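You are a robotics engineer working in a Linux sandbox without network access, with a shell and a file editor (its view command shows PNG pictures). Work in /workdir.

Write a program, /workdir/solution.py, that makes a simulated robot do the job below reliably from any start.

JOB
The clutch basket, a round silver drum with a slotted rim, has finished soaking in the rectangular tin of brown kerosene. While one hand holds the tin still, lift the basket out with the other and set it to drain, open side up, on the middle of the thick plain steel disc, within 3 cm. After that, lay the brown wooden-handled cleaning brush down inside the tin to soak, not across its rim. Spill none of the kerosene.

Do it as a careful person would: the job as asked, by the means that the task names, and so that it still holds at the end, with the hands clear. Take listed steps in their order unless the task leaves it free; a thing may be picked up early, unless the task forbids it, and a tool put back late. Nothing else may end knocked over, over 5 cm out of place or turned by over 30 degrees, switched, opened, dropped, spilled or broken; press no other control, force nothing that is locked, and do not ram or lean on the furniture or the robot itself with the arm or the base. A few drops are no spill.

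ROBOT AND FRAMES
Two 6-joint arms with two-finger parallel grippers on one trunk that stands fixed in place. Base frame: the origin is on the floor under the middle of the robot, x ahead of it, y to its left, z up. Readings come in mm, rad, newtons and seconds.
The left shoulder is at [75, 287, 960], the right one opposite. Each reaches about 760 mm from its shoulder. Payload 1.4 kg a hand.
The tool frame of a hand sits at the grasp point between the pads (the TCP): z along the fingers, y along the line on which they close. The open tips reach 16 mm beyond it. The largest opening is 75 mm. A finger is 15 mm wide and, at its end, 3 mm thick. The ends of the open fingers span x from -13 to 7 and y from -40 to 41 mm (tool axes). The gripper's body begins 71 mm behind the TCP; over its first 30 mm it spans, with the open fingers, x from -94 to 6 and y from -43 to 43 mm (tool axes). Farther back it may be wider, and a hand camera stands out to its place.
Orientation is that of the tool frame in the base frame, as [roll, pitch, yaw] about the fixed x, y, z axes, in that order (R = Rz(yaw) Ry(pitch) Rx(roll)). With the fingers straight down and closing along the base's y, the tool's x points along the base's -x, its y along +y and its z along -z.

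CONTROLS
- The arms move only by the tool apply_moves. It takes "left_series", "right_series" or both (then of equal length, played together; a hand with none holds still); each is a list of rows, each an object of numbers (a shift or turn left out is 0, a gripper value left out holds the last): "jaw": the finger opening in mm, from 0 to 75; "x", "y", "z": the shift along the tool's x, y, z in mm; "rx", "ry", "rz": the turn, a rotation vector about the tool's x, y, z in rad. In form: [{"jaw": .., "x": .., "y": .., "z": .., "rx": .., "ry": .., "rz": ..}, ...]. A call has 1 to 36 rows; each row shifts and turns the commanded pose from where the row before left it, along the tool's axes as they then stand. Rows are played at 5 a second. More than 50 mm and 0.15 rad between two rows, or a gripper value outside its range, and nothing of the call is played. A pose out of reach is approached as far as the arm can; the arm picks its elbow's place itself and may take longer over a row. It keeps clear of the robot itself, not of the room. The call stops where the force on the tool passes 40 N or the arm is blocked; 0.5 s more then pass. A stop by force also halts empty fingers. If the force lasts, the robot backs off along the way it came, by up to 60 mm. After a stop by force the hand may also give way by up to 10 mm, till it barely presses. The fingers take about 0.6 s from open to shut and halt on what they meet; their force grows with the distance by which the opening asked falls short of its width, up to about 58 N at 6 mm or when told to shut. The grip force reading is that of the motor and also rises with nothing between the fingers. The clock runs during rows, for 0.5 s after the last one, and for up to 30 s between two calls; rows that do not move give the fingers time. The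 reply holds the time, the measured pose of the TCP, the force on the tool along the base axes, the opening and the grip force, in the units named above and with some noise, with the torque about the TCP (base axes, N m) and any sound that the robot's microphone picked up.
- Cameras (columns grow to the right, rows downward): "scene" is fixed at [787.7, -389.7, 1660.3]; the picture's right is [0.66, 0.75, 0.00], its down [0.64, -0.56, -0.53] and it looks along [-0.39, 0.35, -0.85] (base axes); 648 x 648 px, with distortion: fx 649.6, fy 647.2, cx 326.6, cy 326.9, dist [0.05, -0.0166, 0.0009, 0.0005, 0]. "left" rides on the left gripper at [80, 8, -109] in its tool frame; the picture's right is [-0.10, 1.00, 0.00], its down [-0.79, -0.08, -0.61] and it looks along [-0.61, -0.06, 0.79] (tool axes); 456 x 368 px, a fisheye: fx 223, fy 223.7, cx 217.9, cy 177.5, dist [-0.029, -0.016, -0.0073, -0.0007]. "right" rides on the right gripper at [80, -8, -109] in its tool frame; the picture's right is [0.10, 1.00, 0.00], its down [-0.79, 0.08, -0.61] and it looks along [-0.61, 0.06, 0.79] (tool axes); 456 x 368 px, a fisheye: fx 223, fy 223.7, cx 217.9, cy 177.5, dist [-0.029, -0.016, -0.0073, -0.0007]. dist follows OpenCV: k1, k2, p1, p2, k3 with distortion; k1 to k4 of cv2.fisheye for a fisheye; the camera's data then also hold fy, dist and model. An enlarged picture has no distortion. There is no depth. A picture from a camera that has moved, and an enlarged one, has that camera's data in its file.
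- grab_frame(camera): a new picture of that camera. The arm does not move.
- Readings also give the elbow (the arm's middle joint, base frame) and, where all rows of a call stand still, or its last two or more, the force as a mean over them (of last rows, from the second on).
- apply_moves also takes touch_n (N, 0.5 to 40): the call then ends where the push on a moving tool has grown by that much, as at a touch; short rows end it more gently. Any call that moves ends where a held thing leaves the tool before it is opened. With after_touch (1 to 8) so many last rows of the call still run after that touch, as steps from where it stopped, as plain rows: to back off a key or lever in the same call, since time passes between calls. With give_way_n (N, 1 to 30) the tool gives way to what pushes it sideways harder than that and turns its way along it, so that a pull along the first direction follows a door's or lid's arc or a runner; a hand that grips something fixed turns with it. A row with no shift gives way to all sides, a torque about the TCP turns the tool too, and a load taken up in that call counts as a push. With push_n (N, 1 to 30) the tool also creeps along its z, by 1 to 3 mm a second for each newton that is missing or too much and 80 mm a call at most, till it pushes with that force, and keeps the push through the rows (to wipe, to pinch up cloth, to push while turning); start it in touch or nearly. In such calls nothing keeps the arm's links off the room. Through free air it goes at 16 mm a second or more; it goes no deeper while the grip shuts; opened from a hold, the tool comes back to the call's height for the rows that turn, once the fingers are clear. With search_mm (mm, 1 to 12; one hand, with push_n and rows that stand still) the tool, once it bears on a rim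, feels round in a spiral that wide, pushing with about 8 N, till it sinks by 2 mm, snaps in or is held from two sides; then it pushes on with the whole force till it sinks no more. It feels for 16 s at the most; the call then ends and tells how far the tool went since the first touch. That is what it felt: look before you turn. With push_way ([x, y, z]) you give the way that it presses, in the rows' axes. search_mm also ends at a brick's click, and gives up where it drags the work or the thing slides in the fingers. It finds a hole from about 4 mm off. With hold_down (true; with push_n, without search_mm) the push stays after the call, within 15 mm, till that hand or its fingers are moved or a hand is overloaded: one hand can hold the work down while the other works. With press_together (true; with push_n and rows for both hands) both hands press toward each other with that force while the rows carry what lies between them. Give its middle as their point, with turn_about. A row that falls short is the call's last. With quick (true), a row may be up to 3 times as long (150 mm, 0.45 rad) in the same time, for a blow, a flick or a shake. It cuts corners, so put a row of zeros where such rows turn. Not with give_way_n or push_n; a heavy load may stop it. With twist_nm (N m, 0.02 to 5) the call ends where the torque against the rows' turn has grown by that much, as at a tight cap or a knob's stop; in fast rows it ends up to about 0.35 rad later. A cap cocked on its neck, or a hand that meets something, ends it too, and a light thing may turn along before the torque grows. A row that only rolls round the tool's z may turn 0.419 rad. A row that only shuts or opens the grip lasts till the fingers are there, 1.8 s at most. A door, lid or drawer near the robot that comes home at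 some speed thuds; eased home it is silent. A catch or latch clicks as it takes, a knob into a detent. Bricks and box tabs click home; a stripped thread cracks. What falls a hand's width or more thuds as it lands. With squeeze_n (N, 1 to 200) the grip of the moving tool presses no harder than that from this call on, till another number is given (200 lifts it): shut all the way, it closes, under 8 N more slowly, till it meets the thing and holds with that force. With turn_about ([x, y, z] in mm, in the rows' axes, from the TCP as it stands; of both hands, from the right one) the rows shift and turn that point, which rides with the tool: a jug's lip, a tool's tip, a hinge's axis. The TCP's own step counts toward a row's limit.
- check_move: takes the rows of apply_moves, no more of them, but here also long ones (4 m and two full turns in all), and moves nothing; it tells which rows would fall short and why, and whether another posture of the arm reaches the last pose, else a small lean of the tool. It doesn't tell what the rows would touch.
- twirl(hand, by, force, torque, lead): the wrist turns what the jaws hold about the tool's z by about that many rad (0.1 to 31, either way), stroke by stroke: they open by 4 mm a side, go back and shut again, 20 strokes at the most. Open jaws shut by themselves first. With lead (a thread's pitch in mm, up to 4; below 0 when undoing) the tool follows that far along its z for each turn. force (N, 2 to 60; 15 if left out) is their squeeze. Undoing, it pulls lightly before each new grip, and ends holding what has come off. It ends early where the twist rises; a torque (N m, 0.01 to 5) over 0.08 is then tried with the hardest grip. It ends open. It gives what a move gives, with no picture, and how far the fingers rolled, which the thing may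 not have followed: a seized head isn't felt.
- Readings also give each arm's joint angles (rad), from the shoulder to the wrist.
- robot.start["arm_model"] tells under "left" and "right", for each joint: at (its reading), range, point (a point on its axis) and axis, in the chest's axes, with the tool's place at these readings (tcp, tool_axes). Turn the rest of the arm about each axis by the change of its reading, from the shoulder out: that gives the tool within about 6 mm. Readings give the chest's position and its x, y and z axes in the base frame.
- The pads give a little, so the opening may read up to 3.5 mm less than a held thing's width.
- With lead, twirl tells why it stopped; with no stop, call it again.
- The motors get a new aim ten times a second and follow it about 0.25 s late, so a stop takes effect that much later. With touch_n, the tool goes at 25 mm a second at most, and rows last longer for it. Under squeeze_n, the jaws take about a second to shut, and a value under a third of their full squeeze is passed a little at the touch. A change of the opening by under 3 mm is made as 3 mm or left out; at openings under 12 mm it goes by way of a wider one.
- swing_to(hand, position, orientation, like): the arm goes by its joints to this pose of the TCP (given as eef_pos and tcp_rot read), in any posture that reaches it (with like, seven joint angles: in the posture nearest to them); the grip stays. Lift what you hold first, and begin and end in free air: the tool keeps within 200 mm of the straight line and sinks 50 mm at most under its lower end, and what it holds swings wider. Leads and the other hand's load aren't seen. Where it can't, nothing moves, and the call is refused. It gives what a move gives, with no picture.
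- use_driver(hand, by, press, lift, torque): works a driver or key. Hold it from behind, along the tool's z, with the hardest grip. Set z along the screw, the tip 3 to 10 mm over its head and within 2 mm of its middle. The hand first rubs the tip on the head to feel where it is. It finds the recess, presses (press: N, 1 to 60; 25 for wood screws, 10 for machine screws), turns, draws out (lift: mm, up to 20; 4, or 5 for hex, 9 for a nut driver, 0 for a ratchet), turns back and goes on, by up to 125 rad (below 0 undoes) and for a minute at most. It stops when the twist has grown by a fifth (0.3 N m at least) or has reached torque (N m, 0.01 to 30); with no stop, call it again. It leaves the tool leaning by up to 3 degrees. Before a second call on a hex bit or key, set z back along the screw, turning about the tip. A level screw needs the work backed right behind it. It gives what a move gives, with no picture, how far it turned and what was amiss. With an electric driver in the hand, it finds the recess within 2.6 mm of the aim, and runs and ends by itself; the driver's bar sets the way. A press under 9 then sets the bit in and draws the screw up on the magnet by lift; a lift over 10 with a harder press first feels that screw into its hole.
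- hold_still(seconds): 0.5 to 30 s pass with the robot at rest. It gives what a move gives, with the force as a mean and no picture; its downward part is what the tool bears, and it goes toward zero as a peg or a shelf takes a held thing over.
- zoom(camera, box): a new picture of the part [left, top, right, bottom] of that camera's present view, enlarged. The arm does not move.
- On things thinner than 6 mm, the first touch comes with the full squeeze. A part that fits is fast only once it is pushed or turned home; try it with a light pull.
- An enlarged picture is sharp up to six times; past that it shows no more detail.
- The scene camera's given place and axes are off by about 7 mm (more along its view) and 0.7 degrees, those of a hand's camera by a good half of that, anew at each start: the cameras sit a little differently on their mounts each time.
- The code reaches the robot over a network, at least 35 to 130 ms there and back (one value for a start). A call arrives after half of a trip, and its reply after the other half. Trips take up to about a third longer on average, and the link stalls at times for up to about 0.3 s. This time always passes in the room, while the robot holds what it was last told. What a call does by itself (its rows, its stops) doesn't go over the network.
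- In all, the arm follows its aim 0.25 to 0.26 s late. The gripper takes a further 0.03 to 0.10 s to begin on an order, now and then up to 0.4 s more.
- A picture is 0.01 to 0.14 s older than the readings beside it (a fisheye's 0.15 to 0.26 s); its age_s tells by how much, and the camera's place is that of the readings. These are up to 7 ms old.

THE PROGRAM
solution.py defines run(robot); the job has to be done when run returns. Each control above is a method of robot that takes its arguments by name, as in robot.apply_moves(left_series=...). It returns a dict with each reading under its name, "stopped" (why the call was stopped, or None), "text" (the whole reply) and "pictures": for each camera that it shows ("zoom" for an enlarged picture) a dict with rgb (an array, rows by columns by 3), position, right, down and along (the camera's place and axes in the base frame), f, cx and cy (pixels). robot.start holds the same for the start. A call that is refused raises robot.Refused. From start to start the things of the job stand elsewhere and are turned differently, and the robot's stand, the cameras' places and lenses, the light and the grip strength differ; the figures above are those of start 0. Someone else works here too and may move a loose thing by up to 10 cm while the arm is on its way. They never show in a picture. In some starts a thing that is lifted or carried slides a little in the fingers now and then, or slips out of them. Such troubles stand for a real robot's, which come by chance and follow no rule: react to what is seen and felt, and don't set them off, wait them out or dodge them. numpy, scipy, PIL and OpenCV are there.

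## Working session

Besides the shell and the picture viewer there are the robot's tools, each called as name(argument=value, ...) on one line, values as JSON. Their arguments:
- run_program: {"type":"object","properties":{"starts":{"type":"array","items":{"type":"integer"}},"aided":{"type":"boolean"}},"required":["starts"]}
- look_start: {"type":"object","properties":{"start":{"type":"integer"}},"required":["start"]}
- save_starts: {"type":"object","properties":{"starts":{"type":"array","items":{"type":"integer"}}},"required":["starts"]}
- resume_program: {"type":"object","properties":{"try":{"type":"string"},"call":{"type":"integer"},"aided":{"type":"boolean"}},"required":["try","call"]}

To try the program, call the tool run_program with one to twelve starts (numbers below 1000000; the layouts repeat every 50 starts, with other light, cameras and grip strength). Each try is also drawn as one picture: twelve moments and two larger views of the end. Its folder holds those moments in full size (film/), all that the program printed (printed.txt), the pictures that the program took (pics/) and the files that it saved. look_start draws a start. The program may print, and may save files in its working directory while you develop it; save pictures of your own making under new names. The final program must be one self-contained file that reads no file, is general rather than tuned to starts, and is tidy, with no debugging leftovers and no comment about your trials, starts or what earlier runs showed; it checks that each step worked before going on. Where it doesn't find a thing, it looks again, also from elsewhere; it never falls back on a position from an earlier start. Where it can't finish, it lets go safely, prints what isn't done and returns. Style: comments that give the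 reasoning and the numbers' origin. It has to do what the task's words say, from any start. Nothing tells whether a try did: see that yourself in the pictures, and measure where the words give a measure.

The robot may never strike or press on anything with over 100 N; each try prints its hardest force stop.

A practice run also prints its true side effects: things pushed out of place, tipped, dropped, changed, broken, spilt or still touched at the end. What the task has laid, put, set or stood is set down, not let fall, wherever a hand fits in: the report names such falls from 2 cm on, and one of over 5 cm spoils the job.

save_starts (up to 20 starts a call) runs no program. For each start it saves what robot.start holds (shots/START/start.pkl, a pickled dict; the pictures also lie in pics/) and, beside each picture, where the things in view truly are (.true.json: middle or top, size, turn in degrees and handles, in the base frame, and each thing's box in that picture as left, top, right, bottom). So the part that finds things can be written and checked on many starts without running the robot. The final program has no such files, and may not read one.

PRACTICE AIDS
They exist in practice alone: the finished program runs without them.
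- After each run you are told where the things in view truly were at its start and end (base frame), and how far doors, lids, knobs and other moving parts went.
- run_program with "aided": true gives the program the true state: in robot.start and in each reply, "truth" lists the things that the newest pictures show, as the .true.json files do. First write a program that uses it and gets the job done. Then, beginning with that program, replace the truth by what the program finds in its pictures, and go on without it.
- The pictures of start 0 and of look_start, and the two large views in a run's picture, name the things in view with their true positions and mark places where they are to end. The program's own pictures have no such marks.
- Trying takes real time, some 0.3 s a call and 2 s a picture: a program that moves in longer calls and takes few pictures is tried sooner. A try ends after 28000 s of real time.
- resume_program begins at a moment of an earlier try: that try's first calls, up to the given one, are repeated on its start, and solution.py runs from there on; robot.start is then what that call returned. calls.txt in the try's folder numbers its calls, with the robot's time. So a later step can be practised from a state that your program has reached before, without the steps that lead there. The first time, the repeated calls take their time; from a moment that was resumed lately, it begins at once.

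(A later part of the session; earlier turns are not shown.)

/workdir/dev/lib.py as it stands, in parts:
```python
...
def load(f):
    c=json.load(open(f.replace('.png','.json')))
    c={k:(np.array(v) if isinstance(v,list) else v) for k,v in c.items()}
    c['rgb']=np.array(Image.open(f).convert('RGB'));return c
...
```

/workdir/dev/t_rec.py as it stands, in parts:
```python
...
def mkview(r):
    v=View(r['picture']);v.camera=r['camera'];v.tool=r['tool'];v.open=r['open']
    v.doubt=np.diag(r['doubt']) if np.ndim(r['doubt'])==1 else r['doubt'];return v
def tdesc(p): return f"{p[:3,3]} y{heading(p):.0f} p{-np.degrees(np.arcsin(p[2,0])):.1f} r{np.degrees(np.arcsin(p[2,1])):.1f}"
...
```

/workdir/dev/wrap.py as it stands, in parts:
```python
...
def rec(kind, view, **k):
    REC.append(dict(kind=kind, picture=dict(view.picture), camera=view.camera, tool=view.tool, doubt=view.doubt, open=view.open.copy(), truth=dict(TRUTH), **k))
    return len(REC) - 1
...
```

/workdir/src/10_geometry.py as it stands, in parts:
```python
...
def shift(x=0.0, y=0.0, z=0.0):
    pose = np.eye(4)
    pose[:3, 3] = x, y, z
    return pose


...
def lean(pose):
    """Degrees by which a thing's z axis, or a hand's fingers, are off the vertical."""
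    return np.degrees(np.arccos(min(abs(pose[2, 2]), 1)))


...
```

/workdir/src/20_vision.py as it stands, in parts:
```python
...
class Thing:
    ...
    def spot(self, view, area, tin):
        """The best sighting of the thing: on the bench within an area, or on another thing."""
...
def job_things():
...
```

```bash
cd /workdir; cat src/40_job.py; cat dev/wrap.py dev/build.sh dev/sum.py dev/edit.py
```

```text
# ------------------------------------------------------------------------------- planning

# Openings in mm. The tin's wall and the tabs are under 5 mm thick and the handle is 22 mm wide,
# which leaves 12 mm or more on each side; inside the tin the fingers only just let go.
WALL_OPENING, TAB_OPENING, HANDLE_OPENING, TIN_OPENING = 40, 30, 56, 30
BRUSH_DIP = 10                          # degrees; its head is then 35 mm lower than its end


def choose(hand, options, former=None, loyalty=0):
    """The first pose of the best option (merit, pose, later poses) that the hand can follow.

    Merits count like mm of room. A stretched arm costs up to 10. The former choice gains by
    the loyalty, so that the hand does not waver between two that are about as good.
    """
    def rank(option):
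        same = loyalty and apart(option[1], former) < 8 and angle(option[1], former) < 4
        return option[0] + loyalty * same
    best, best_merit = None, -np.inf
    eases = {}                          # many options share a pose, which is tried only once
    for merit, (_, first, *later) in sorted(((rank(option), option) for option in options),
                                            key=lambda ranked: -ranked[0]):
        if merit <= best_merit:
            break
        ease = 1.0
        for pose in (first, *later):
            if ease > 0 and id(pose) not in eases:
                eases[id(pose)] = hand.ease(pose)
                if pose is first and eases[id(pose)] > 0 and not hand.ease(hand.over(pose)):
                    eases[id(pose)] = 0.0
            ease = min(ease, eases.get(id(pose), 0.0))
        if ease > 0 and merit - 10 * (1 - ease) > best_merit:
            best, best_merit = first, merit - 10 * (1 - ease)
    if best is None:
        raise OutOfReach(f"the {hand.name} hand does not reach that far")
    return best


def wall_grasps(tin):
    """Pinches of the tin's left wall, 26 mm deep.

    Set 50 mm short of the wall's middle and tilted by about 37 degrees, the gripper's body
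    stays 15 mm from the rising basket.
    """
    quarters = round(-heading(tin) / 90)
    wall = tin @ turn(z=90 * quarters) @ shift(-50, TIN_HALF[(quarters + 1) % 2], -10)
    return [(-abs(tilt - 37), wall @ pointing(tilt), raised(wall, 50) @ pointing(tilt))
            for tilt in range(25, 50, 3)]


def tab_pinches(basket, tin):
    """Pinches of one tab of the rim, fingertips on the basket's floor.

    The basket is wider than the jaws open, so it hangs from one side and only a deep grip
    keeps it level. The less the hand is tilted, the better its camera sees into the tin.
    """
    options = []
    for tab, facing, tilt in itertools.product(TAB_ANGLES, (90, -90), range(26, 57, 3)):
        pose = (basket @ turn(z=tab) @ shift(np.mean(TAB_RADII), 0, -TAB_HEIGHT) @ turn(z=facing)
                @ standing(tilt))
        room = room_round(pose, TAB_OPENING, tin) if abs(azimuth(pose)) < 80 else 0
        if room > 2:
            # Room counts twice up to 8 mm, which is twice what the cameras get wrong.
            merit = min(room, 8) + min(room, 12) - 0.2 * lean(pose) - 0.03 * abs(azimuth(pose))
            options.append((merit, pose))
    return options


def basket_grasps(basket, disc, tin, other_tool):
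    """Those pinches that pass the other hand, with a way to the disc."""
    options, (*_, halfway, top) = [], way_out(basket, tin)
    for merit, pose in tab_pinches(basket, tin):
        held = inverse(pose) @ basket
        above, lifted = shift(*35 * basket[:3, 2]) @ pose, halfway @ inverse(held)
        if min(room_between(pose, other_tool), room_between(lifted, other_tool)) > 20:
            # The scene camera may have seen the disc up to 25 mm too near.
            for farther in (0, 25):
                ends = disc_placings(top @ inverse(held), held, shift(farther) @ disc, tin)
                options += [(merit + farther / 5, pose, above, lifted, *end) for _, *end in ends]
    return options


def way_out(basket, tin):
    """Poses that take the basket up, level and clear of everything.

    It leaves the tin near the middle. The first steps are short: the arm sags as it takes
    the weight and has to learn it.
    """
    end = levelled(basket)
    end[2, 3] = CLEAR_Z + 6
    if beside_tin(tin, basket[:3, 3])[0] < 0:
        end[:2, 3] = tin[:2, 3] - (2, 6)
    way = []
    for part in (0.1, 0.25, 0.5, 0.75, 1):
        way.append(between(basket, end, part))
        way[-1][:2, 3] = between(basket, end, min(2 * part, 1))[:2, 3]
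    return way


def disc_placings(tool, held, disc, tin):
    """Tool poses that stand the held basket on the middle of the disc, the less turned the better.

    The soft wrist swings 5 mm forward as the disc takes the weight, so they lie that far back.
    """
    on_disc = shift(*disc[:3, 3]) @ turn(z=heading(tool @ held)) @ shift(z=BASKET_HEIGHT)
    options = []
    for yaw in range(-60, 61, 20):
        pose = on_disc @ turn(z=yaw) @ inverse(held)
        pose = shift(*-5 * radial(azimuth(pose))) @ pose
        if room_round(pose, TAB_OPENING, tin) > 10:
            options.append((-0.2 * abs(yaw), pose, raised(pose, 50)))
    return options


def tin_placings(held, tin):
    """Ways into the tin for the held brush, the roomier the better; each begins at its entry.

    The brush (204 mm) goes into the tin (166 x 205 mm inside) only near a diagonal. It is held
    head down and ends with its bristles 6 mm from a corner's walls and 3 mm over the floor.
    The hand's camera has to see the tin: tilted by over 40 degrees it would look past it, and
    a brush that points back at it would hide it.
    """
    if held[0, 0] > 0:
        return []
    inside, underside = TIN_HALF - 1.3, BRUSH_OUTLINE - (0, 0, BRUSH_HEIGHT)
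    options = []
    for yaw, mirror, end in itertools.product((55, 58, 61), (1, -1), (0, 180)):
        slope = turn(z=end + mirror * yaw) @ turn(y=BRUSH_DIP)
        corner, outline = np.sign(slope[:2, 0]), place(slope, underside)
        toward_corner = outline[:, :2] * corner
        berth = shift(*corner * (inside - 6 - toward_corner.max(0)),
                      TIN_FLOOR + 3 - TIN_HEIGHT - outline[:, 2].min())
        pose = tin @ berth @ slope @ inverse(held)
        room = room_round(pose, TIN_OPENING, tin)
        if room > 1 and abs(azimuth(pose)) < 100 and lean(pose) < 40:
            handle_gap = (2 * inside - 6 - np.ptp(toward_corner, axis=0)).min()
            entry = shift(*-way_in(pose @ held).sum(0)) @ pose
            options.append((min(room, 8) + 0.7 * handle_gap, entry, raised(entry, 55), pose))
    return options


def way_in(brush):
    """The three shifts that take the dipped brush from its entry into its berth.

    It enters well short of the corner, where only its head is below the rim. Going forward
    then takes the handle's end over the near wall, so each end has all of the slack in turn.
    The bristles may have met the corner by then and would jam there, so it draws back a little.
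    """
    along = radial(heading(brush))
    return np.array([28 * along, -5 * along, (0, 0, -49)])


def bench_placings(held, tin):
    """Tool poses that lay the brush down left of the tin, turned for a grasp that fits into it.

    That is 480 mm ahead, where the wrist turns farthest either way. All rank below the tin.
    """
    options = []
    for y, yaw in itertools.product((260, 330), range(-115, -30, 15)):
        pose = shift(480, tin[1, 3] + y, BENCH_Z + BRUSH_HEIGHT) @ turn(z=yaw) @ inverse(held)
        if abs(azimuth(pose)) < 120 and room_round(pose, HANDLE_OPENING, tin) > 15:
            options.append((-0.1 * abs(yaw + 55) - 0.02 * y, pose))
    return options


def handle_grasps(brush, tin):
    """Grasps across the brush's handle, with a way into the tin or else to a better place.

    Only a hand that faces along the brush, with the right tilt, gets down into the tin. The
    hand may come at the handle askew where it must: the closing jaws turn the light brush.
    """
    options = []
    for x, facing, tilt in itertools.product((-30, -40, -50, -20), (0, 180), (8, 14, 20, 26, 31, 36, 41, 47)):
        spot, tool = shift(x, 0, -BRUSH_HEIGHT), turn(z=facing) @ standing(tilt)
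        held = inverse(spot @ tool)
        ends = tin_placings(held, tin) + bench_placings(held, tin)
        for skew in (0, -15, 15, -30, 30, -40, 40):
            pose = brush @ spot @ turn(z=skew) @ tool
            swings_free = skew == 0 or tin_gap(tin, place(pose @ held, BRUSH_OUTLINE)).min() > 15
            if abs(azimuth(pose)) < 120 and swings_free and room_round(pose, HANDLE_OPENING, tin) > 4:
                # The handle is widest at -30 mm, and the camera sees the brush best at 26 degrees.
                merit = -0.015 * skew ** 2 - 0.05 * abs(x + 30) - 0.007 * (tilt - 26) ** 2
                options += [(merit + end_merit, pose, *end) for end_merit, *end in ends]
    return options


# -------------------------------------------------------------------------------- the job

class Job:
    """The left hand holds the tin and lays the brush in; the right hand moves the basket."""

    def __init__(self, robot):
        self.robot = robot
        self.left, self.right = Hand(robot, "left"), Hand(robot, "right")
        self.tin, self.basket, self.disc, self.brush = job_things()

    # Looking

    def picture(self, camera):
        return self.robot.grab_frame(camera=camera)["pictures"][camera]

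    def view(self, hand, picture):
        """The view of a hand's camera, less what the thing in its fingers hides."""
        view = View(picture, hand)
        if hand.carried:
            view.hide(place(hand.pose @ hand.held, hand.carried.bulk))
        return view

    def spot(self, thing, view, area):
        if thing is not self.tin:
            return thing.spot(view, area, self.tin.pose)
        drained = self.basket.pose is not None and not self.at_tin(self.basket)
        thing.shape = tin_shape(KEROSENE_DEPTH - drained * KEROSENE_DROP)
        return thing.spot(view, area, None)

    def at_tin(self, thing):
        return beside_tin(self.tin.pose, thing.pose[:3, 3])[0] < 0

    def recognise(self, hand, thing, picture):
        """Seek a thing up to 130 mm from where it was last seen: someone may have moved it."""
        sighting = self.spot(thing, self.view(hand, picture), around(thing.pose, 130))
        if sighting.merit > thing.sure:
            hand.correct(sighting.tool)
            thing.pose = sighting.pose
        return sighting.merit > thing.sure

    def glance(self, hand, thing):
        """Whether a thing is seen in a new picture; with it, the hand's own error is seen."""
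        picture = self.picture(hand.name)
        if hand.carried:
            self.see_held(hand, picture)
        if thing is not self.tin and self.at_tin(thing):
            self.recognise(hand, self.tin, picture)     # its wide rim shows that error best
        return self.recognise(hand, thing, picture)

    def look(self, hand, thing):
        """See a thing anew from close by, else from farther back and from the hand's own side."""
        here = hand.pose
        seen = self.glance(hand, thing)
        for back, aside in ((70, 0), (30, 110)):
            other = hand.over(raised(shift(*-back * radial(azimuth(here)) + (0, hand.side * aside, 0))
                                     @ hand.over(here), 40))
            if not seen and hand.ease(other):
                hand.doubt = hand.FIRST_DOUBT
                hand.travel(other, within=np.inf)
                seen = self.glance(hand, thing)
        thing.lost = not seen
        if thing.lost:
            raise Trouble(f"the {thing.name} is not where it was seen")
        if apart(hand.pose, here) > 25:
            hand.travel(here)

    def see_held(self, hand, picture):
        """Measure how the carried thing lies: it can slide along the pads and swivel on them."""
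        def fit_at(along):
            lying = hand.pose @ hand.held @ shift(along)
            return fit(view, hand.carried.shape, lying, spread(), self.tin.pose, 40)
        view, axes = View(picture, hand), hand.pose[:3, :3]
        view.doubt = block_diag(axes, axes) * [5, 3, 5, *np.radians([1.5, 4, 1.5])]
        sighting, sure = fit_at(0), 0.25        # low, as the fingers hide half of it
        if sighting.merit < sure and hand.carried is self.brush:
            sighting = best_of(map(fit_at, range(-45, 46, 15)))     # anywhere along its handle
        if sighting.merit > sure:
            hand.held = inverse(sighting.tool) @ sighting.pose

    def survey(self, hand):
        """Views of the bench: from the scene camera, then with the hand at other places."""
        yield View(self.picture("scene"))
        for x, y, z in ((330, 330, 1000), (330, 100, 1000), (450, 100, 930), (470, 350, 930)):
            hand.travel(shift(x, hand.side * y, z) @ pointing(5), within=np.inf)
            yield self.view(hand, self.picture(hand.name))
            yield View(self.picture("scene"))

    def need(self, hand, *things):
        """Look all over the bench for those things that are not yet found, or lost."""
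        for thing in things:
            if thing.lost:
                sightings = (self.spot(thing, view, WORK_AREA) for view in self.survey(hand))
                seen = next((seen for seen in sightings if seen.merit > thing.sure), None)
                if seen is None:
                    raise Trouble(f"the {thing.name} is nowhere to be seen")
                thing.pose, thing.lost = seen.pose, False

    # Moving

    def come_over(self, hand, thing, plan):
        """Come down toward a planned pose at a thing, looking at each stage; returns the pose.

        Each look gives a new plan. If that differs by much, the hand starts again from above.
        """
        goal, stage = choose(hand, plan()), 0
        for looks in range(1, 9):
            viewpoints, before = hand.viewpoints(goal), thing.pose
            hand.travel(viewpoints[stage])
            self.look(hand, thing)
            former, goal = goal, choose(hand, plan(), thing.pose @ inverse(before) @ goal, 3 * looks)
            stage = 0 if apart(goal, former) > 15 or angle(goal, former) > 8 else stage + 1
            if stage == len(viewpoints):
                return goal
        raise Trouble(f"the {thing.name} is seen somewhere else at each look")

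    def pick(self, hand, thing, grasp, widest, feel):
        """Grip just above what the fingertips feel under them: the height seen is 4 mm unsure.

        Both things are held far from their middle, so it takes the full squeeze.
        """
        up = thing.pose[:3, 2]
        if lean(thing.pose) > 10:
            hand.lower(shift(*35 * up) @ grasp)
        hand.lower(shift(*6 * up) @ grasp)
        if feel:
            grasp = raised(grasp, hand.touch_down(grasp) + 1)
        hand.step_to(grasp, 40)
        hand.grip(200, widest)
        hand.carried, hand.held = thing, inverse(hand.pose) @ thing.pose
        hand.way_back = [grasp]

    def let_go(self, hand, opening):
        """Open, and draw back to see how the thing has come to rest."""
        thing = hand.carried
        thing.pose = hand.pose @ hand.held
        hand.release(opening)
        hand.move(raised(hand.pose, 40), 60)        # straight up while among walls or tabs
        hand.move(hand.over(hand.pose), 80, within=5)
        self.look(hand, thing)

    def set_down(self, hand, goal, opening):
        hand.lower(raised(goal, 30))
        with contextlib.suppress(Trouble):      # what has slid down in the fingers touches early
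            hand.lower(raised(goal, 10))
        hand.touch_down(goal)
        self.let_go(hand, opening)

    def put_back(self, hand):
        """Return the carried thing by the way that it was lifted."""
        hand.travel(hand.way_back[0])
        for pose in hand.way_back[1:-1]:
            hand.lower(pose)
        self.set_down(hand, hand.way_back[-1], TAB_OPENING)

    # The basket

    def hold_tin(self):
        hand = self.left
        self.need(hand, self.tin)
        hand.jaws(WALL_OPENING)
        grasp = self.come_over(hand, self.tin, lambda: wall_grasps(self.tin.pose))
        hand.lower(grasp)
        hand.grip(20, widest=9)             # 20 N hold the thin wall without bending it
        return True

    def basket_on_disc(self):
        basket, disc = self.basket.pose, self.disc.pose
        # 20 mm, as 10 of the 30 mm allowed are kept for what the cameras get wrong.
        return apart(basket, disc) < 20 and abs(basket[2, 3] - disc[2, 3] - BASKET_HEIGHT) < 8

    def centre_basket(self):
        """A basket that has fallen against the right wall leaves no room for a finger there.

        The left hand slides it back by its free side.
        """
        hand, basket = self.left, self.basket
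        self.leave_tin()
        self.need(hand, basket)
        hand.jaws(TAB_OPENING)
        grasp = self.come_over(hand, basket, lambda: tab_pinches(basket.pose, self.tin.pose))
        self.pick(hand, basket, grasp, widest=10, feel=lean(basket.pose) < 10)
        with contextlib.suppress(Trouble):      # however far it gets, it stays in the tin
            hand.move(shift(*self.tin.pose[:2, 3] - basket.pose[:2, 3]) @ grasp, 30, within=5)
        self.let_go(hand, TAB_OPENING)
        return apart(basket.pose, self.tin.pose) < 15

    def lift_basket(self):
        hand, basket = self.right, self.basket
        self.need(hand, self.disc, basket)
        if self.at_tin(basket) and not self.left.shut:
            self.achieve(self.left, self.hold_tin, tries=4)
        hand.jaws(TAB_OPENING)
        try:
            grasp = self.come_over(hand, basket, lambda: basket_grasps(
                basket.pose, self.disc.pose, self.tin.pose, self.left.pose))
        except OutOfReach:
            if not self.at_tin(basket) or apart(basket.pose, self.tin.pose) < 10:
                raise
            self.clear(hand)
            self.achieve(self.left, self.centre_basket, tries=3)
            return
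        if self.basket_on_disc():
            return
        # A basket that leans after a fall would slide away under a touch.
        self.pick(hand, basket, grasp, widest=10, feel=lean(basket.pose) < 10)
        *way, top = [pose @ inverse(hand.held) for pose in way_out(basket.pose, self.tin.pose)]
        for pose in (*way, hand.over(top, 0)):
            hand.move(pose, 60, within=4)
            hand.way_back.insert(0, pose)
        if self.at_tin(basket):
            self.robot.hold_still(seconds=2)        # the kerosene runs off into the tin

    def drain_basket(self):
        hand, disc = self.right, self.disc
        if not hand.carried:
            self.lift_basket()
        if hand.carried:
            self.need(hand, disc)
            goal = self.come_over(hand, disc, lambda: disc_placings(
                hand.pose, hand.held, disc.pose, self.tin.pose))
            self.set_down(hand, goal, TAB_OPENING)
            # The basket hides a disc that is right under it; one that was moved shows beside it.
            view = View(self.picture(hand.name), hand)
            view.hide(place(self.basket.pose, self.basket.bulk))
            sighting = self.spot(disc, view, around(disc.pose, 130))
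            if sighting.merit > disc.sure:
                disc.pose = sighting.pose
        return self.basket_on_disc()

    def leave_tin(self):
        hand = self.left
        hand.release(WALL_OPENING)
        hand.move(hand.over(hand.pose), 80, within=5)
        self.need(hand, self.tin)
        self.look(hand, self.tin)
        return True

    # The brush

    def brush_in_tin(self):
        """Whether both ends of the brush are inside the walls and well below the rim."""
        ends = place(self.brush.pose, [(HANDLE_PROFILE[0, 0], 0, 0), (FERRULE_PROFILE[1, 0], 0, 0)])
        level, height = beside_tin(self.tin.pose, ends)
        return level.max() < 10 and height.max() < -15

    def lift_brush(self):
        hand, brush = self.left, self.brush
        hand.jaws(HANDLE_OPENING)
        grasp = self.come_over(hand, brush, lambda: handle_grasps(brush.pose, self.tin.pose))
        if self.brush_in_tin():
            return
        self.pick(hand, brush, grasp, widest=32, feel=brush.pose[2, 3] < BENCH_Z + 20)
        # The jaws have turned the handle straight and drawn it into their middle.
        skew = (azimuth(hand.pose) - heading(brush.pose) + 90) % 180 - 90
        gripped = shift(inverse(hand.held)[0, 3])
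        hand.held = hand.held @ gripped @ turn(z=skew) @ inverse(gripped)
        hand.held[1, 3] = 0
        hand.move(hand.over(hand.way_back[0]), 80, within=5)
        hand.way_back.insert(0, hand.pose)
        self.see_held(hand, self.picture(hand.name))

    def lay_brush(self):
        """Into the tin; if this grasp does not allow that, onto the bench to be taken anew."""
        hand, tin = self.left, self.tin
        try:
            entry = self.come_over(hand, tin, lambda: tin_placings(hand.held, tin.pose))
        except OutOfReach:
            goal = choose(hand, bench_placings(hand.held, tin.pose))
            hand.travel(hand.over(goal))
            self.set_down(hand, goal, HANDLE_OPENING)
            return
        forward, back, down = way_in(entry @ hand.held)
        hand.lower(entry)
        hand.step_to(shift(*forward) @ entry, 30)
        came = forward * (difference(entry, hand.pose)[:3] @ forward) / (forward @ forward)
        hand.step_to(shift(*came + back) @ entry, 30)
        hand.lower(shift(*came + back + down) @ entry)
        self.let_go(hand, TIN_OPENING)

    def soak_brush(self):
        hand = self.left
        self.need(hand, self.tin)
        if not hand.carried:
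            self.need(hand, self.brush)
            if not self.brush_in_tin():
                self.lift_brush()
        if hand.carried:
            self.lay_brush()
        return self.brush_in_tin()

    # Trying, and giving up

    def achieve(self, hand, step, tries):
        """Repeat a step till it reports its goal met; each try goes on from how things are."""
        reason = "it did not end where it should"
        for _ in range(tries):
            try:
                if step():
                    return
            except Trouble as trouble:
                reason = str(trouble)
                print(f"Trying again: {reason}")
                self.back_off(hand)
                if hand.carried and isinstance(trouble, OutOfReach):
                    with contextlib.suppress(Trouble):
                        self.put_back(hand)         # so that it can be grasped another way
        raise Trouble(reason)

    def back_off(self, hand):
        """Rise clear, keeping what is still carried. What has slipped out lies about below."""
        dropped = None if hand.grips() else hand.carried
        with contextlib.suppress(Trouble):
            if dropped:
                dropped.pose = hand.pose @ hand.held
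            if dropped or hand.shut and not hand.carried:
                hand.release(min(hand.opening + 25, 75))
            hand.move(hand.over(hand.pose), 80, within=8)
        if dropped:
            with contextlib.suppress(Trouble):
                self.look(hand, dropped)

    def clear(self, hand):
        """Put back what is still carried, let go, and take the hand out of the way."""
        with contextlib.suppress(Trouble):
            if hand.carried:
                self.put_back(hand)
        with contextlib.suppress(Trouble):
            if hand.shut:
                hand.release(WALL_OPENING)
            hand.travel(shift(280, hand.side * 220, 1010) @ pointing(0), within=np.inf)


def run(robot):
    job = Job(robot)
    left_to_do = "the basket is not on the disc and the brush is not in the tin"
    try:
        job.need(job.left, job.tin, job.brush)
        job.need(job.right, job.disc, job.basket)
        job.achieve(job.right, job.drain_basket, tries=10)
        left_to_do = "the brush is not in the tin"
        job.clear(job.right)
        job.achieve(job.left, job.leave_tin, tries=3)
        job.achieve(job.left, job.soak_brush, tries=12)
        print("Done: the basket drains on the disc and the brush soaks in the tin.")
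    except Exception as trouble:            # whatever it is, the hands have to let go safely
        print(f"Not done: {left_to_do} ({trouble}).")
        job.clear(job.right)
    job.clear(job.left)


# ---- development logging only
import pickle, time, copy
np.set_printoptions(precision=1, suppress=True, linewidth=200)
LOG = open('log.txt', 'w'); REC = []; TRUTH = {}; NOW = [0]
def note(*a): print(f'{NOW[0]:5.1f}', *a, file=LOG, flush=True)
def D(a, b): return difference(a, b) * [1, 1, 1, 57.3, 57.3, 57.3]
def desc(p): return f"{p[:3,3]} az{azimuth(p):.0f} t{np.degrees(np.arccos(-p[2,2])):.0f}"
def tdesc(p): return f"{p[:3,3]} y{heading(p):.0f} p{-np.degrees(np.arcsin(p[2,0])):.0f} r{np.degrees(np.arcsin(p[2,1])):.0f}"
def tr(n):
    t = TRUTH.get(n)
    return '' if not t else f"T{t['centre']} y{t.get('yaw')} s{t.get('tilt')}"
def wrap(owner, name, after):
    old = getattr(owner, name)
    def new(*a, **k):
        try: r = old(*a, **k)
        except Trouble as e:
            note('  !', name, e); raise
        after(r, *a, **k); return r
    setattr(owner, name, new)
_pic = Job.picture
def picture(self, camera):
    r = self.robot.grab_frame(camera=camera); TRUTH.clear()
    TRUTH.update({t['name'].split()[-1]: t for t in r.get('truth', [])})
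    return r['pictures'][camera]
Job.picture = picture
_tr = Hand.take_readings
def take(self, reply): NOW[0] = reply.get('t', 0); _tr(self, reply)
Hand.take_readings = take
def rec(kind, view, **k):
    REC.append(dict(kind=kind, picture=dict(view.picture), camera=view.camera, tool=view.tool, doubt=view.doubt, open=view.open.copy(), truth=dict(TRUTH), **k))
    return len(REC) - 1
def a_spot(r, self, thing, view, area):
    n = rec('spot', view, name=thing.name, pose=thing.pose, area=area, tin=self.tin.pose, result=tuple(r))
    note(f'#{n} spot', thing.name, view.hand.name if view.hand else 'scene', f'm{r.merit:.2f}', tdesc(r.pose), 'hand', D(view.tool, r.tool), tr(thing.name))
wrap(Job, 'spot', a_spot)
_sh = Job.see_held
def see_held(self, hand, picture):
    global fit
    before = hand.pose @ hand.held; old = fit; got = []
    def f(*a, **k): got.append((a[0], old(*a, **k))); return got[-1][1]
    fit = f
    try: _sh(self, hand, picture)
    finally: fit = old
    view, r = max(got, key=lambda g: g[1].merit)
    n = rec('held', view, name=hand.carried.name, pose=before, tin=self.tin.pose, result=tuple(r))
    now = hand.pose @ inverse(r.tool) @ r.pose
    note(f'#{n} held', hand.carried.name, f'm{r.merit:.2f}', tdesc(now), 'slid', D(before, now), 'open', hand.opening, tr(hand.carried.name))
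Job.see_held = see_held
wrap(Hand, 'touch_down', lambda r, h, p: note(h.name, f'touch {r:.1f}', D(p, h.pose)))
wrap(Hand, 'grip', lambda r, h, *a, **k: note(h.name, 'grip', h.opening))
wrap(Hand, 'release', lambda r, h, *a, **k: note(h.name, 'release', desc(h.pose)))
wrap(Hand, 'lower', lambda r, h, p: note(h.name, 'lowered', desc(p), D(p, h.pose)))
_bit = Job.brush_in_tin
def a_move(r, h, p, *a, **k):
    if h.miss(p) > 6: note(h.name, 'MISS', desc(p), D(p, h.pose), np.degrees(h.load))
wrap(Hand, 'move', a_move)
wrap(Hand, 'play', lambda *a, **k: None)
STEPS = []
_st = Hand.step_to
def step_to(self, pose, speed):
    before, load = self.angles, self.load
    lag = _st(self, pose, speed)
    STEPS.append(dict(t=NOW[0], name=self.name, before=before, load=load, aim=lag + self.angles, after=self.angles, goal=self.solve(self.as_read(pose), self.angles)[0], miss=D(pose, self.pose), carried=self.carried and self.carried.name, pos=pose[:3, 3]))
    return lag
Hand.step_to = step_to
_choose = choose
def choose(hand, options, former=None, loyalty=0):
    p = _choose(hand, options, former, loyalty)
    if former is None or apart(p, former) > 15 or angle(p, former) > 8: note(hand.name, 'plan', desc(p))
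    return p
_run = run
def run(robot):
    t0 = time.process_time()
    try: _run(robot)
    finally:
        note('cpu', round(time.process_time() - t0)); pickle.dump(REC, open('rec.pkl', 'wb')); pickle.dump(STEPS, open('steps.pkl', 'wb'))
#!/bin/bash
# usage: build.sh file...   (concatenates the library with the given files into solution.py)
cd /workdir; cat src/10_geometry.py src/20_vision.py src/30_hand.py src/40_job.py "$@" > solution.py; python3 -m py_compile solution.py
import sys,glob,re,collections
for d in sorted(glob.glob(f'runs/{sys.argv[1]}_*')):
    L=open(d+'/log.txt').read().splitlines();m=collections.defaultdict(list)
    for l in L:
        g=re.search(r'(spot|held) (\w+) (\w+ )?m(-?[\d.]+)',l)
        if g and g[3]!='scene ': m[g[1][0]+g[2]+(g[3] or ' ')[0]].append(float(g[4]))
    tr=[l.split('!')[1][:60] for l in L if '!' in l and '! move' not in l]
    touch=[l.split('touch')[1].split()[0] for l in L if 'touch' in l]
    print(d[9:],L[-1].split()[-1]+'s cpu',' '.join(f"{k}{min(v)*100:.0f}-{max(v)*100:.0f}" for k,v in m.items() if k[0]=='s' and k!='sdiscr'),'disc',m['sdiscr'],'touch',' '.join(touch),tr or '')
def sub(f,a,b):
    f={'g':'src/10_geometry.py','v':'src/20_vision.py','h':'src/30_hand.py','j':'src/40_job.py'}.get(f,f)
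    s=open(f).read(); assert s.count(a)==1,(f,a,s.count(a)); open(f,'w').write(s.replace(a,b))
def cut(f,a,b,new):
    f={'g':'src/10_geometry.py','v':'src/20_vision.py','h':'src/30_hand.py','j':'src/40_job.py'}.get(f,f)
    s=open(f).read(); assert s.count(a)==1,(f,a,s.count(a)); i=s.index(a); j=s.index(b,i) if b else len(s); open(f,'w').write(s[:i]+new+s[j:])
```

```bash
cd /workdir; cat dev/wrong.py; cat dev/t_scene.py; cat dev/lib.py; cat dev/fake.py
```

```text
# merits of true fits; of fits when the thing is 70 mm from where expected; and of the best clutter with the thing masked
from t_rec import *
import random,collections
from multiprocessing import Pool
random.seed(1);items=collections.defaultdict(list)
for f in sorted(glob.glob('runs/02[0234]_*/rec.pkl')):
    for n,r in enumerate(pickle.load(open(f,'rb'))):
        T=r['truth'].get(r['name'])
        if r['kind']=='spot' and T and r['pose'] is not None and r['picture']['rgb'].shape[0]<600 and r['result'][0]>.35 and r['doubt'][3,3]<.03 and np.linalg.norm(r['result'][1][:2,3]-T['centre'][:2])<25: items[r['name']].append(r)
def one(a):
    name,i=a;r=items[name][i];random.seed(i);things={t.name:t for t in job_things()};th=things[name];things['tin'].pose=r['tin'];v=mkview(r);p=r['result'][1];T=r['truth']
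    things['disc'].pose=shift(*T['disc']['centre'][:2],786) if 'disc' in T else shift(600,-300,786)
    tin=r['tin']
    if name=='tin': tin=None;th.shape=tin_shape(39. if 'basket' in T and abs(T['basket']['centre'][1]-T['tin']['centre'][1])<50 else 33.)
    th.pose=p;true=th.spot(v,around(p,130),tin).merit
    g=shift(*70*radial(random.uniform(0,360)))@p;th.pose=g;b=th.spot(v,around(g,130),tin);found=b.merit if apart(b.pose,p)<15 else -b.merit
    v.hide(place(v.tool@inverse(r['result'][2])@p,np.r_[th.shape.points*1.15,th.shape.points*1.15-(0,0,20)]))
    return true,found,th.spot(v,around(g,130),tin).merit
for name in sys.argv[1:]:
    l=random.sample(range(len(items[name])),min(len(items[name]),36))
    with Pool(2) as pool: out=pool.map(one,[(name,i) for i in l],1)
    print(name,len(out));print(np.sort(out,0)[[0,1,2,4,len(out)//2,-3,-2,-1]].T*100,flush=True)
from lib import *
from multiprocessing import Pool
def scaled(shape,k): return shape._replace(points=shape.points*k)
def one(s):
    st=pickle.load(open(f'shots/{s}/start.pkl','rb'));v=View(st['pictures']['scene'])
    T={t['name'].split()[-1]:t for t in json.load(open(glob.glob(f'shots/{s}/pics/*scene*.true.json')[0]))['things']}
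    out=[];tin,basket,disc,brush=job_things()
    for th in (tin,disc,basket,brush):
        b=th.spot(v,WORK_AREA,None if th is tin else tin.pose);th.pose=b.pose
        d=v.doubt; v.doubt=spread()
        ks=np.arange(.94,1.065,.005)
        ms=np.array([fit(v,scaled(th.shape,(k,k,1)),b.pose,spread(8,0,0,3),None if th is tin else tin.pose,2).merit for k in ks])
        w=np.maximum(ms-ms.max()+.05,0)
        v.doubt=d
        out.append([b.merit+.1,(w@ks)/w.sum(),np.hypot(*(b.pose[:2,3]-T[th.name]['centre'][:2]))/100])
    return out
with Pool(2) as p: R=np.array(p.map(one,range(40),1))*100
for j,n in enumerate(('tin','disc','basket','brush')):
    print(n,'merit min/10/50',np.percentile(R[:,j,0],[0,10,50]),'k',R[:,j,1].mean().round(2),R[:,j,1].std().round(2),'rel disc',(R[:,j,1]-R[:,1,1]).mean().round(2),(R[:,j,1]-R[:,1,1]).std().round(2),'off max',R[:,j,2].max().round())
import sys,pickle,time,json,glob,os
from PIL import Image
exec(''.join(open(f'/workdir/src/{f}.py').read() for f in('10_geometry','20_vision','30_hand','40_job')))
np.set_printoptions(precision=1,suppress=True,linewidth=170)
def load(f):
    c=json.load(open(f.replace('.png','.json')))
    c={k:(np.array(v) if isinstance(v,list) else v) for k,v in c.items()}
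    c['rgb']=np.array(Image.open(f).convert('RGB'));return c
def draw(v,shape,pose,im=None,col=(0,255,0),k=1):
    im=cv2.resize(v.picture['rgb'],None,fx=k,fy=k,interpolation=cv2.INTER_CUBIC) if im is None else im
    for p in (v.project(place(pose,shape.points))+.5)*k-.5: cv2.circle(im,(int(round(p[0])),int(round(p[1]))),0,col,-1)
    return im

# ---- development only: stands in for someone moving things, by shifting what the program believes
_need = Job.need
_come = Job.come_over
FAKE = dict(early=0, late=set())
def rng_for(self): return np.random.default_rng(int(abs(self.robot.start['left_eef_pos'][0]) * 10 + abs(self.robot.start['right_eef_pos'][1]) * 1000))
def need(self, hand, *things):
    _need(self, hand, *things)
    if things == (self.disc, self.basket) and not FAKE['early']:
        FAKE['early'] = 1; g = rng_for(self); FAKE['g'] = g
        for th in (self.disc, self.brush):
            for _ in range(100):
                p = shift(*95 * radial(g.uniform(0, 360))) @ th.pose @ turn(z=g.uniform(-40, 40) * (th is self.brush))
                if beside_tin(self.tin.pose, place(p, th.shape.points))[0].min() > 35 and 370 < p[0, 3] < 680: break
            th.pose = p; note('FAKE early', th.name, tdesc(p))
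Job.need = need
def come(self, hand, thing, plan):
    goal = _come(self, hand, thing, plan)
    if thing in (self.disc, self.brush) and thing not in FAKE['late']:
        FAKE['late'].add(thing); g = FAKE['g']; d = g.choice([35, 50, 65, 80, 100])
        for _ in range(100):
            s = shift(*d * radial(g.uniform(0, 360)))
            if beside_tin(self.tin.pose, place(s @ thing.pose, thing.shape.points))[0].min() > 40 and hand.ease(s @ goal) > .5 and hand.ease(s @ hand.pose) > .2: break
        else: return goal
        note('FAKE late', thing.name, s[:3, 3]); thing.pose = s @ thing.pose; goal = s @ goal
        hand.travel(s @ hand.pose)
    return goal
Job.come_over = come
```

```bash
cd /workdir; time python3 dev/wrong.py basket 2>&1 | tail; cat dev/t_rec.py | head -40
```

```text
basket 36
[[44.1 51.9 54.  58.2 65.9 79.  82.3 83.1]
 [21.5 47.5 48.6 52.  55.8 68.6 72.3 73. ]
 [ 7.1  8.3 13.3 13.6 26.  32.3 32.5 33. ]]
from lib import *
def mkview(r):
    v=View(r['picture']);v.camera=r['camera'];v.tool=r['tool'];v.open=r['open']
    v.doubt=np.diag(r['doubt']) if np.ndim(r['doubt'])==1 else r['doubt'];return v
def tdesc(p): return f"{p[:3,3]} y{heading(p):.0f} p{-np.degrees(np.arcsin(p[2,0])):.1f} r{np.degrees(np.arcsin(p[2,1])):.1f}"
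def grip_doubt(tool,sig=(5,3,5,1.5,4,1.5)):
    return block_diag(tool[:3,:3],tool[:3,:3])@np.diag(np.r_[sig[:3],np.radians(sig[3:])])
if __name__=='__main__':
  R=pickle.load(open(sys.argv[1]+'/rec.pkl','rb'));which=list(map(int,sys.argv[3:])) or range(len(R))
  for n in which:
    r=R[n]
    if r['name']!=sys.argv[2] and sys.argv[2]!='all':continue
    things={t.name:t for t in job_things()};th=things[r['name']];things['tin'].pose=r['tin'];th.pose=r['pose'];v=mkview(r);T=r['truth'].get(r['name'])
    t0=time.time()
    if r['kind']=='spot':
        b=th.spot(v,r['area'],None if th.name=='tin' else r['tin']);p=b.pose
    else:
        v.doubt=grip_doubt(v.tool);b=fit(v,th.shape,r['pose'],spread(),r['tin'],tries=16);p=v.tool@inverse(b.tool)@b.pose
    print(n,r['kind'],r['name'],'scene' if r['picture']['rgb'].shape[0]>600 else 'hand',f"old {r['result'][0]:.2f} new {b.merit:.2f}",tdesc(p),difference(v.tool,b.tool)*[1,1,1,57,57,57],T and (T['centre'],T['yaw'],T['tilt']),f'{time.time()-t0:.1f}s')
real	2m8.112s
user	3m56.399s
sys	0m1.385s
```

```bash
cd /workdir; cat > dev/x.py <<'E'
from t_rec import *
from multiprocessing import Pool
items=[]
for f in sorted(glob.glob('runs/0*/rec.pkl')):
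    try: R=pickle.load(open(f,'rb'))
    except Exception: continue
    for n,r in enumerate(R):
        T=r['truth'].get(r['name'])
        if r['kind']=='spot' and r['name']=='basket' and T and (T.get('tilt') or 0)>8: items.append((f[5:-8],n,r))
print(len(items))
def one(a):
    f,n,r=a;things={t.name:t for t in job_things()};th=things['basket'];things['tin'].pose=r['tin'];th.pose=r['pose'];v=mkview(r);T=r['truth']
    things['disc'].pose=shift(*T['disc']['centre'][:2],786) if 'disc' in T else shift(600,-300,786)
    th.sure=.38
    b=th.spot(v,r['area'],r['tin']);t=T['basket']
    return f"{f} {n} {'scene' if r['picture']['rgb'].shape[0]>600 else 'hand'} old {r['result'][0]:.2f} new {b.merit:.2f} {tdesc(b.pose)} lean {lean(b.pose):.0f} T {t['centre']} {t['tilt']}"
with Pool(2) as p:
    for l in p.map(one,items[:40],1): print(l)
E
time python3 dev/x.py
```

```text
67
015_start1 12 hand old 0.21 new 0.50 [614.4 -58.8 835.2] y-91 p-31.2 r0.4 lean 31 T [606.0, -66.0, 818.0] 32
015_start1 13 scene old 0.23 new 0.61 [611.7 -57.3 838.2] y-91 p-32.9 r-0.2 lean 33 T [606.0, -66.0, 818.0] 32
015_start1 14 hand old 0.29 new 0.23 [633.5 -10.8 827.8] y101 p-24.9 r-4.7 lean 25 T [606.0, -66.0, 818.0] 32
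015_start1 15 scene old 0.23 new 0.63 [605.2 -53.7 831.4] y-91 p-32.5 r-0.1 lean 33 T [606.0, -66.0, 818.0] 32
015_start1 16 hand old 0.29 new 0.16 [579.  148.6 825.9] y-91 p-16.2 r0.1 lean 16 T [606.0, -66.0, 818.0] 32
015_start1 17 scene old 0.22 new 0.63 [611.7 -57.3 838.2] y-91 p-32.8 r-0.0 lean 33 T [606.0, -66.0, 818.0] 32
015_start1 18 hand old 0.26 new 0.27 [596.6 -58.4 836.6] y-91 p-36.8 r1.8 lean 37 T [606.0, -66.0, 818.0] 32
015_start1 19 scene old 0.25 new 0.63 [604.9 -53.5 831.3] y-92 p-32.5 r0.2 lean 32 T [606.0, -66.0, 818.0] 32
015_start1 20 hand old 0.14 new 0.23 [635.3 -94.3 841.1] y-58 p-48.6 r-17.1 lean 54 T [606.0, -65.0, 818.0] 32
015_start1 21 scene old 0.24 new 0.62 [605.3 -53.7 831.5] y-91 p-32.5 r-0.1 lean 33 T [606.0, -65.0, 818.0] 32
015_start1 22 scene old 0.24 new 0.62 [609.  -55.8 834.6] y-91 p-32.7 r-0.0 lean 33 T [606.0, -65.0, 818.0] 32
015_start1 23 hand old 0.28 new 0.19 [622.6   2.9 830.9] y-4 p-27.9 r4.3 lean 28 T [606.0, -65.0, 818.0] 32
015_start1 24 scene old 0.23 new 0.62 [609.2 -55.8 834.7] y-91 p-32.7 r-0.0 lean 33 T [606.0, -65.0, 818.0] 32
015_start1 25 hand old 0.30 new 0.18 [631.2 -57.1 838.8] y8 p-34.2 r-2.0 lean 34 T [606.0, -65.0, 818.0] 32
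015_start1 26 scene old 0.23 new 0.64 [611.6 -57.1 838.1] y-91 p-32.7 r-0.1 lean 33 T [606.0, -65.0, 818.0] 32
015_start1 27 hand old 0.23 new 0.30 [597.4 -58.5 836.5] y-90 p-36.4 r1.6 lean 36 T [606.0, -65.0, 818.0] 32
015_start1 28 scene old 0.24 new 0.63 [605.2 -53.4 831.3] y-91 p-32.5 r-0.0 lean 32 T [606.0, -65.0, 818.0] 32
015_start1 29 hand old 0.13 new 0.21 [633.5 -94.6 840.4] y-56 p-56.6 r-15.4 lean 61 T [606.0, -65.0, 818.0] 32
015_start1 30 scene old 0.23 new 0.62 [609.3 -55.8 834.7] y-91 p-32.6 r0.0 lean 33 T [606.0, -65.0, 818.0] 32
015_start1 31 scene old 0.23 new 0.62 [609.2 -55.6 834.6] y-91 p-32.7 r-0.2 lean 33 T [606.0, -65.0, 818.0] 32
021_start1 2 scene old 0.58 new 0.61 [608.4 -55.5 834.1] y-91 p-32.8 r0.0 lean 33 T [606.0, -66.0, 818.0] 32
021_start1 4 hand old 0.61 new 0.65 [612.6 -53.9 836.6] y-92 p-31.9 r0.9 lean 32 T [606.0, -66.0, 818.0] 32
021_start1 6 hand old 0.56 new 0.62 [612.9 -55.8 836.7] y-92 p-32.0 r1.3 lean 32 T [606.0, -65.0, 818.0] 32
021_start1 8 hand old 0.62 new 0.67 [613.3 -54.1 835.8] y-93 p-32.3 r1.4 lean 32 T [606.0, -65.0, 818.0] 32
021_start1 10 hand old 0.60 new 0.57 [769.9 -70.2 835.5] y-169 p-26.8 r-4.3 lean 27 T [606.0, -65.0, 818.0] 32
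022_start19 24 hand old 0.26 new 0.45 [ 662.6 -172.3  817.2] y0 p8.8 r-12.9 lean 16 T [663.0, -183.0, 799.0] 16
022_start19 25 hand old 0.30 new 0.30 [ 629.1 -188.8  807. ] y-14 p-0.0 r0.0 lean 0 T [663.0, -183.0, 799.0] 16
022_start19 27 hand old 0.31 new 0.36 [ 671.8 -182.4  807. ] y10 p-0.0 r0.0 lean 0 T [663.0, -183.0, 799.0] 16
022_start19 28 hand old 0.26 new 0.30 [ 668.9 -181.1  807. ] y10 p-0.0 r0.0 lean 0 T [663.0, -183.0, 799.0] 16
022_start19 29 hand old 0.30 new 0.33 [ 671.6 -180.7  807. ] y13 p-0.0 r0.0 lean 0 T [663.0, -183.0, 799.0] 16
022_start23 15 hand old 0.24 new 0.29 [ 623.8 -256.7  803.6] y-14 p-1.5 r4.9 lean 5 T [617.0, -257.0, 797.0] 14
022_start23 16 hand old 0.29 new 0.33 [665.9 -56.  839.7] y-162 p-31.9 r-10.3 lean 34 T [617.0, -257.0, 797.0] 14
022_start23 18 hand old 0.25 new 0.29 [671.7 -35.9 844.7] y175 p-32.2 r-1.7 lean 32 T [617.0, -257.0, 797.0] 14
022_start23 19 hand old 0.31 new 0.32 [ 629.9 -264.2  807. ] y-3 p-0.0 r0.0 lean 0 T [617.0, -257.0, 797.0] 14
022_start23 20 hand old 0.20 new 0.38 [677.5 -37.2 839.3] y-174 p-21.6 r-6.6 lean 23 T [617.0, -257.0, 797.0] 14
022_start23 21 hand old 0.30 new 0.31 [ 602.8 -238.7  829. ] y9 p-0.0 r0.0 lean 0 T [617.0, -257.0, 797.0] 14
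022_start23 22 hand old 0.26 new 0.35 [532.6 -14.6 820.9] y-85 p-30.9 r-3.1 lean 31 T [619.0, -258.0, 797.0] 14
022_start23 23 hand old 0.34 new 0.37 [508.4 -42.1 835.1] y-82 p-37.7 r-5.2 lean 38 T [619.0, -258.0, 797.0] 14
022_start23 24 hand old 0.20 new 0.42 [676.9 -35.6 840.4] y-174 p-22.5 r-6.9 lean 24 T [619.0, -258.0, 797.0] 14
022_start23 25 hand old 0.30 new 0.35 [531.4 -10.6 828.8] y-85 p-34.2 r-3.7 lean 34 T [619.0, -258.0, 797.0] 14
real	2m14.714s
user	4m16.620s
sys	0m2.323s
```

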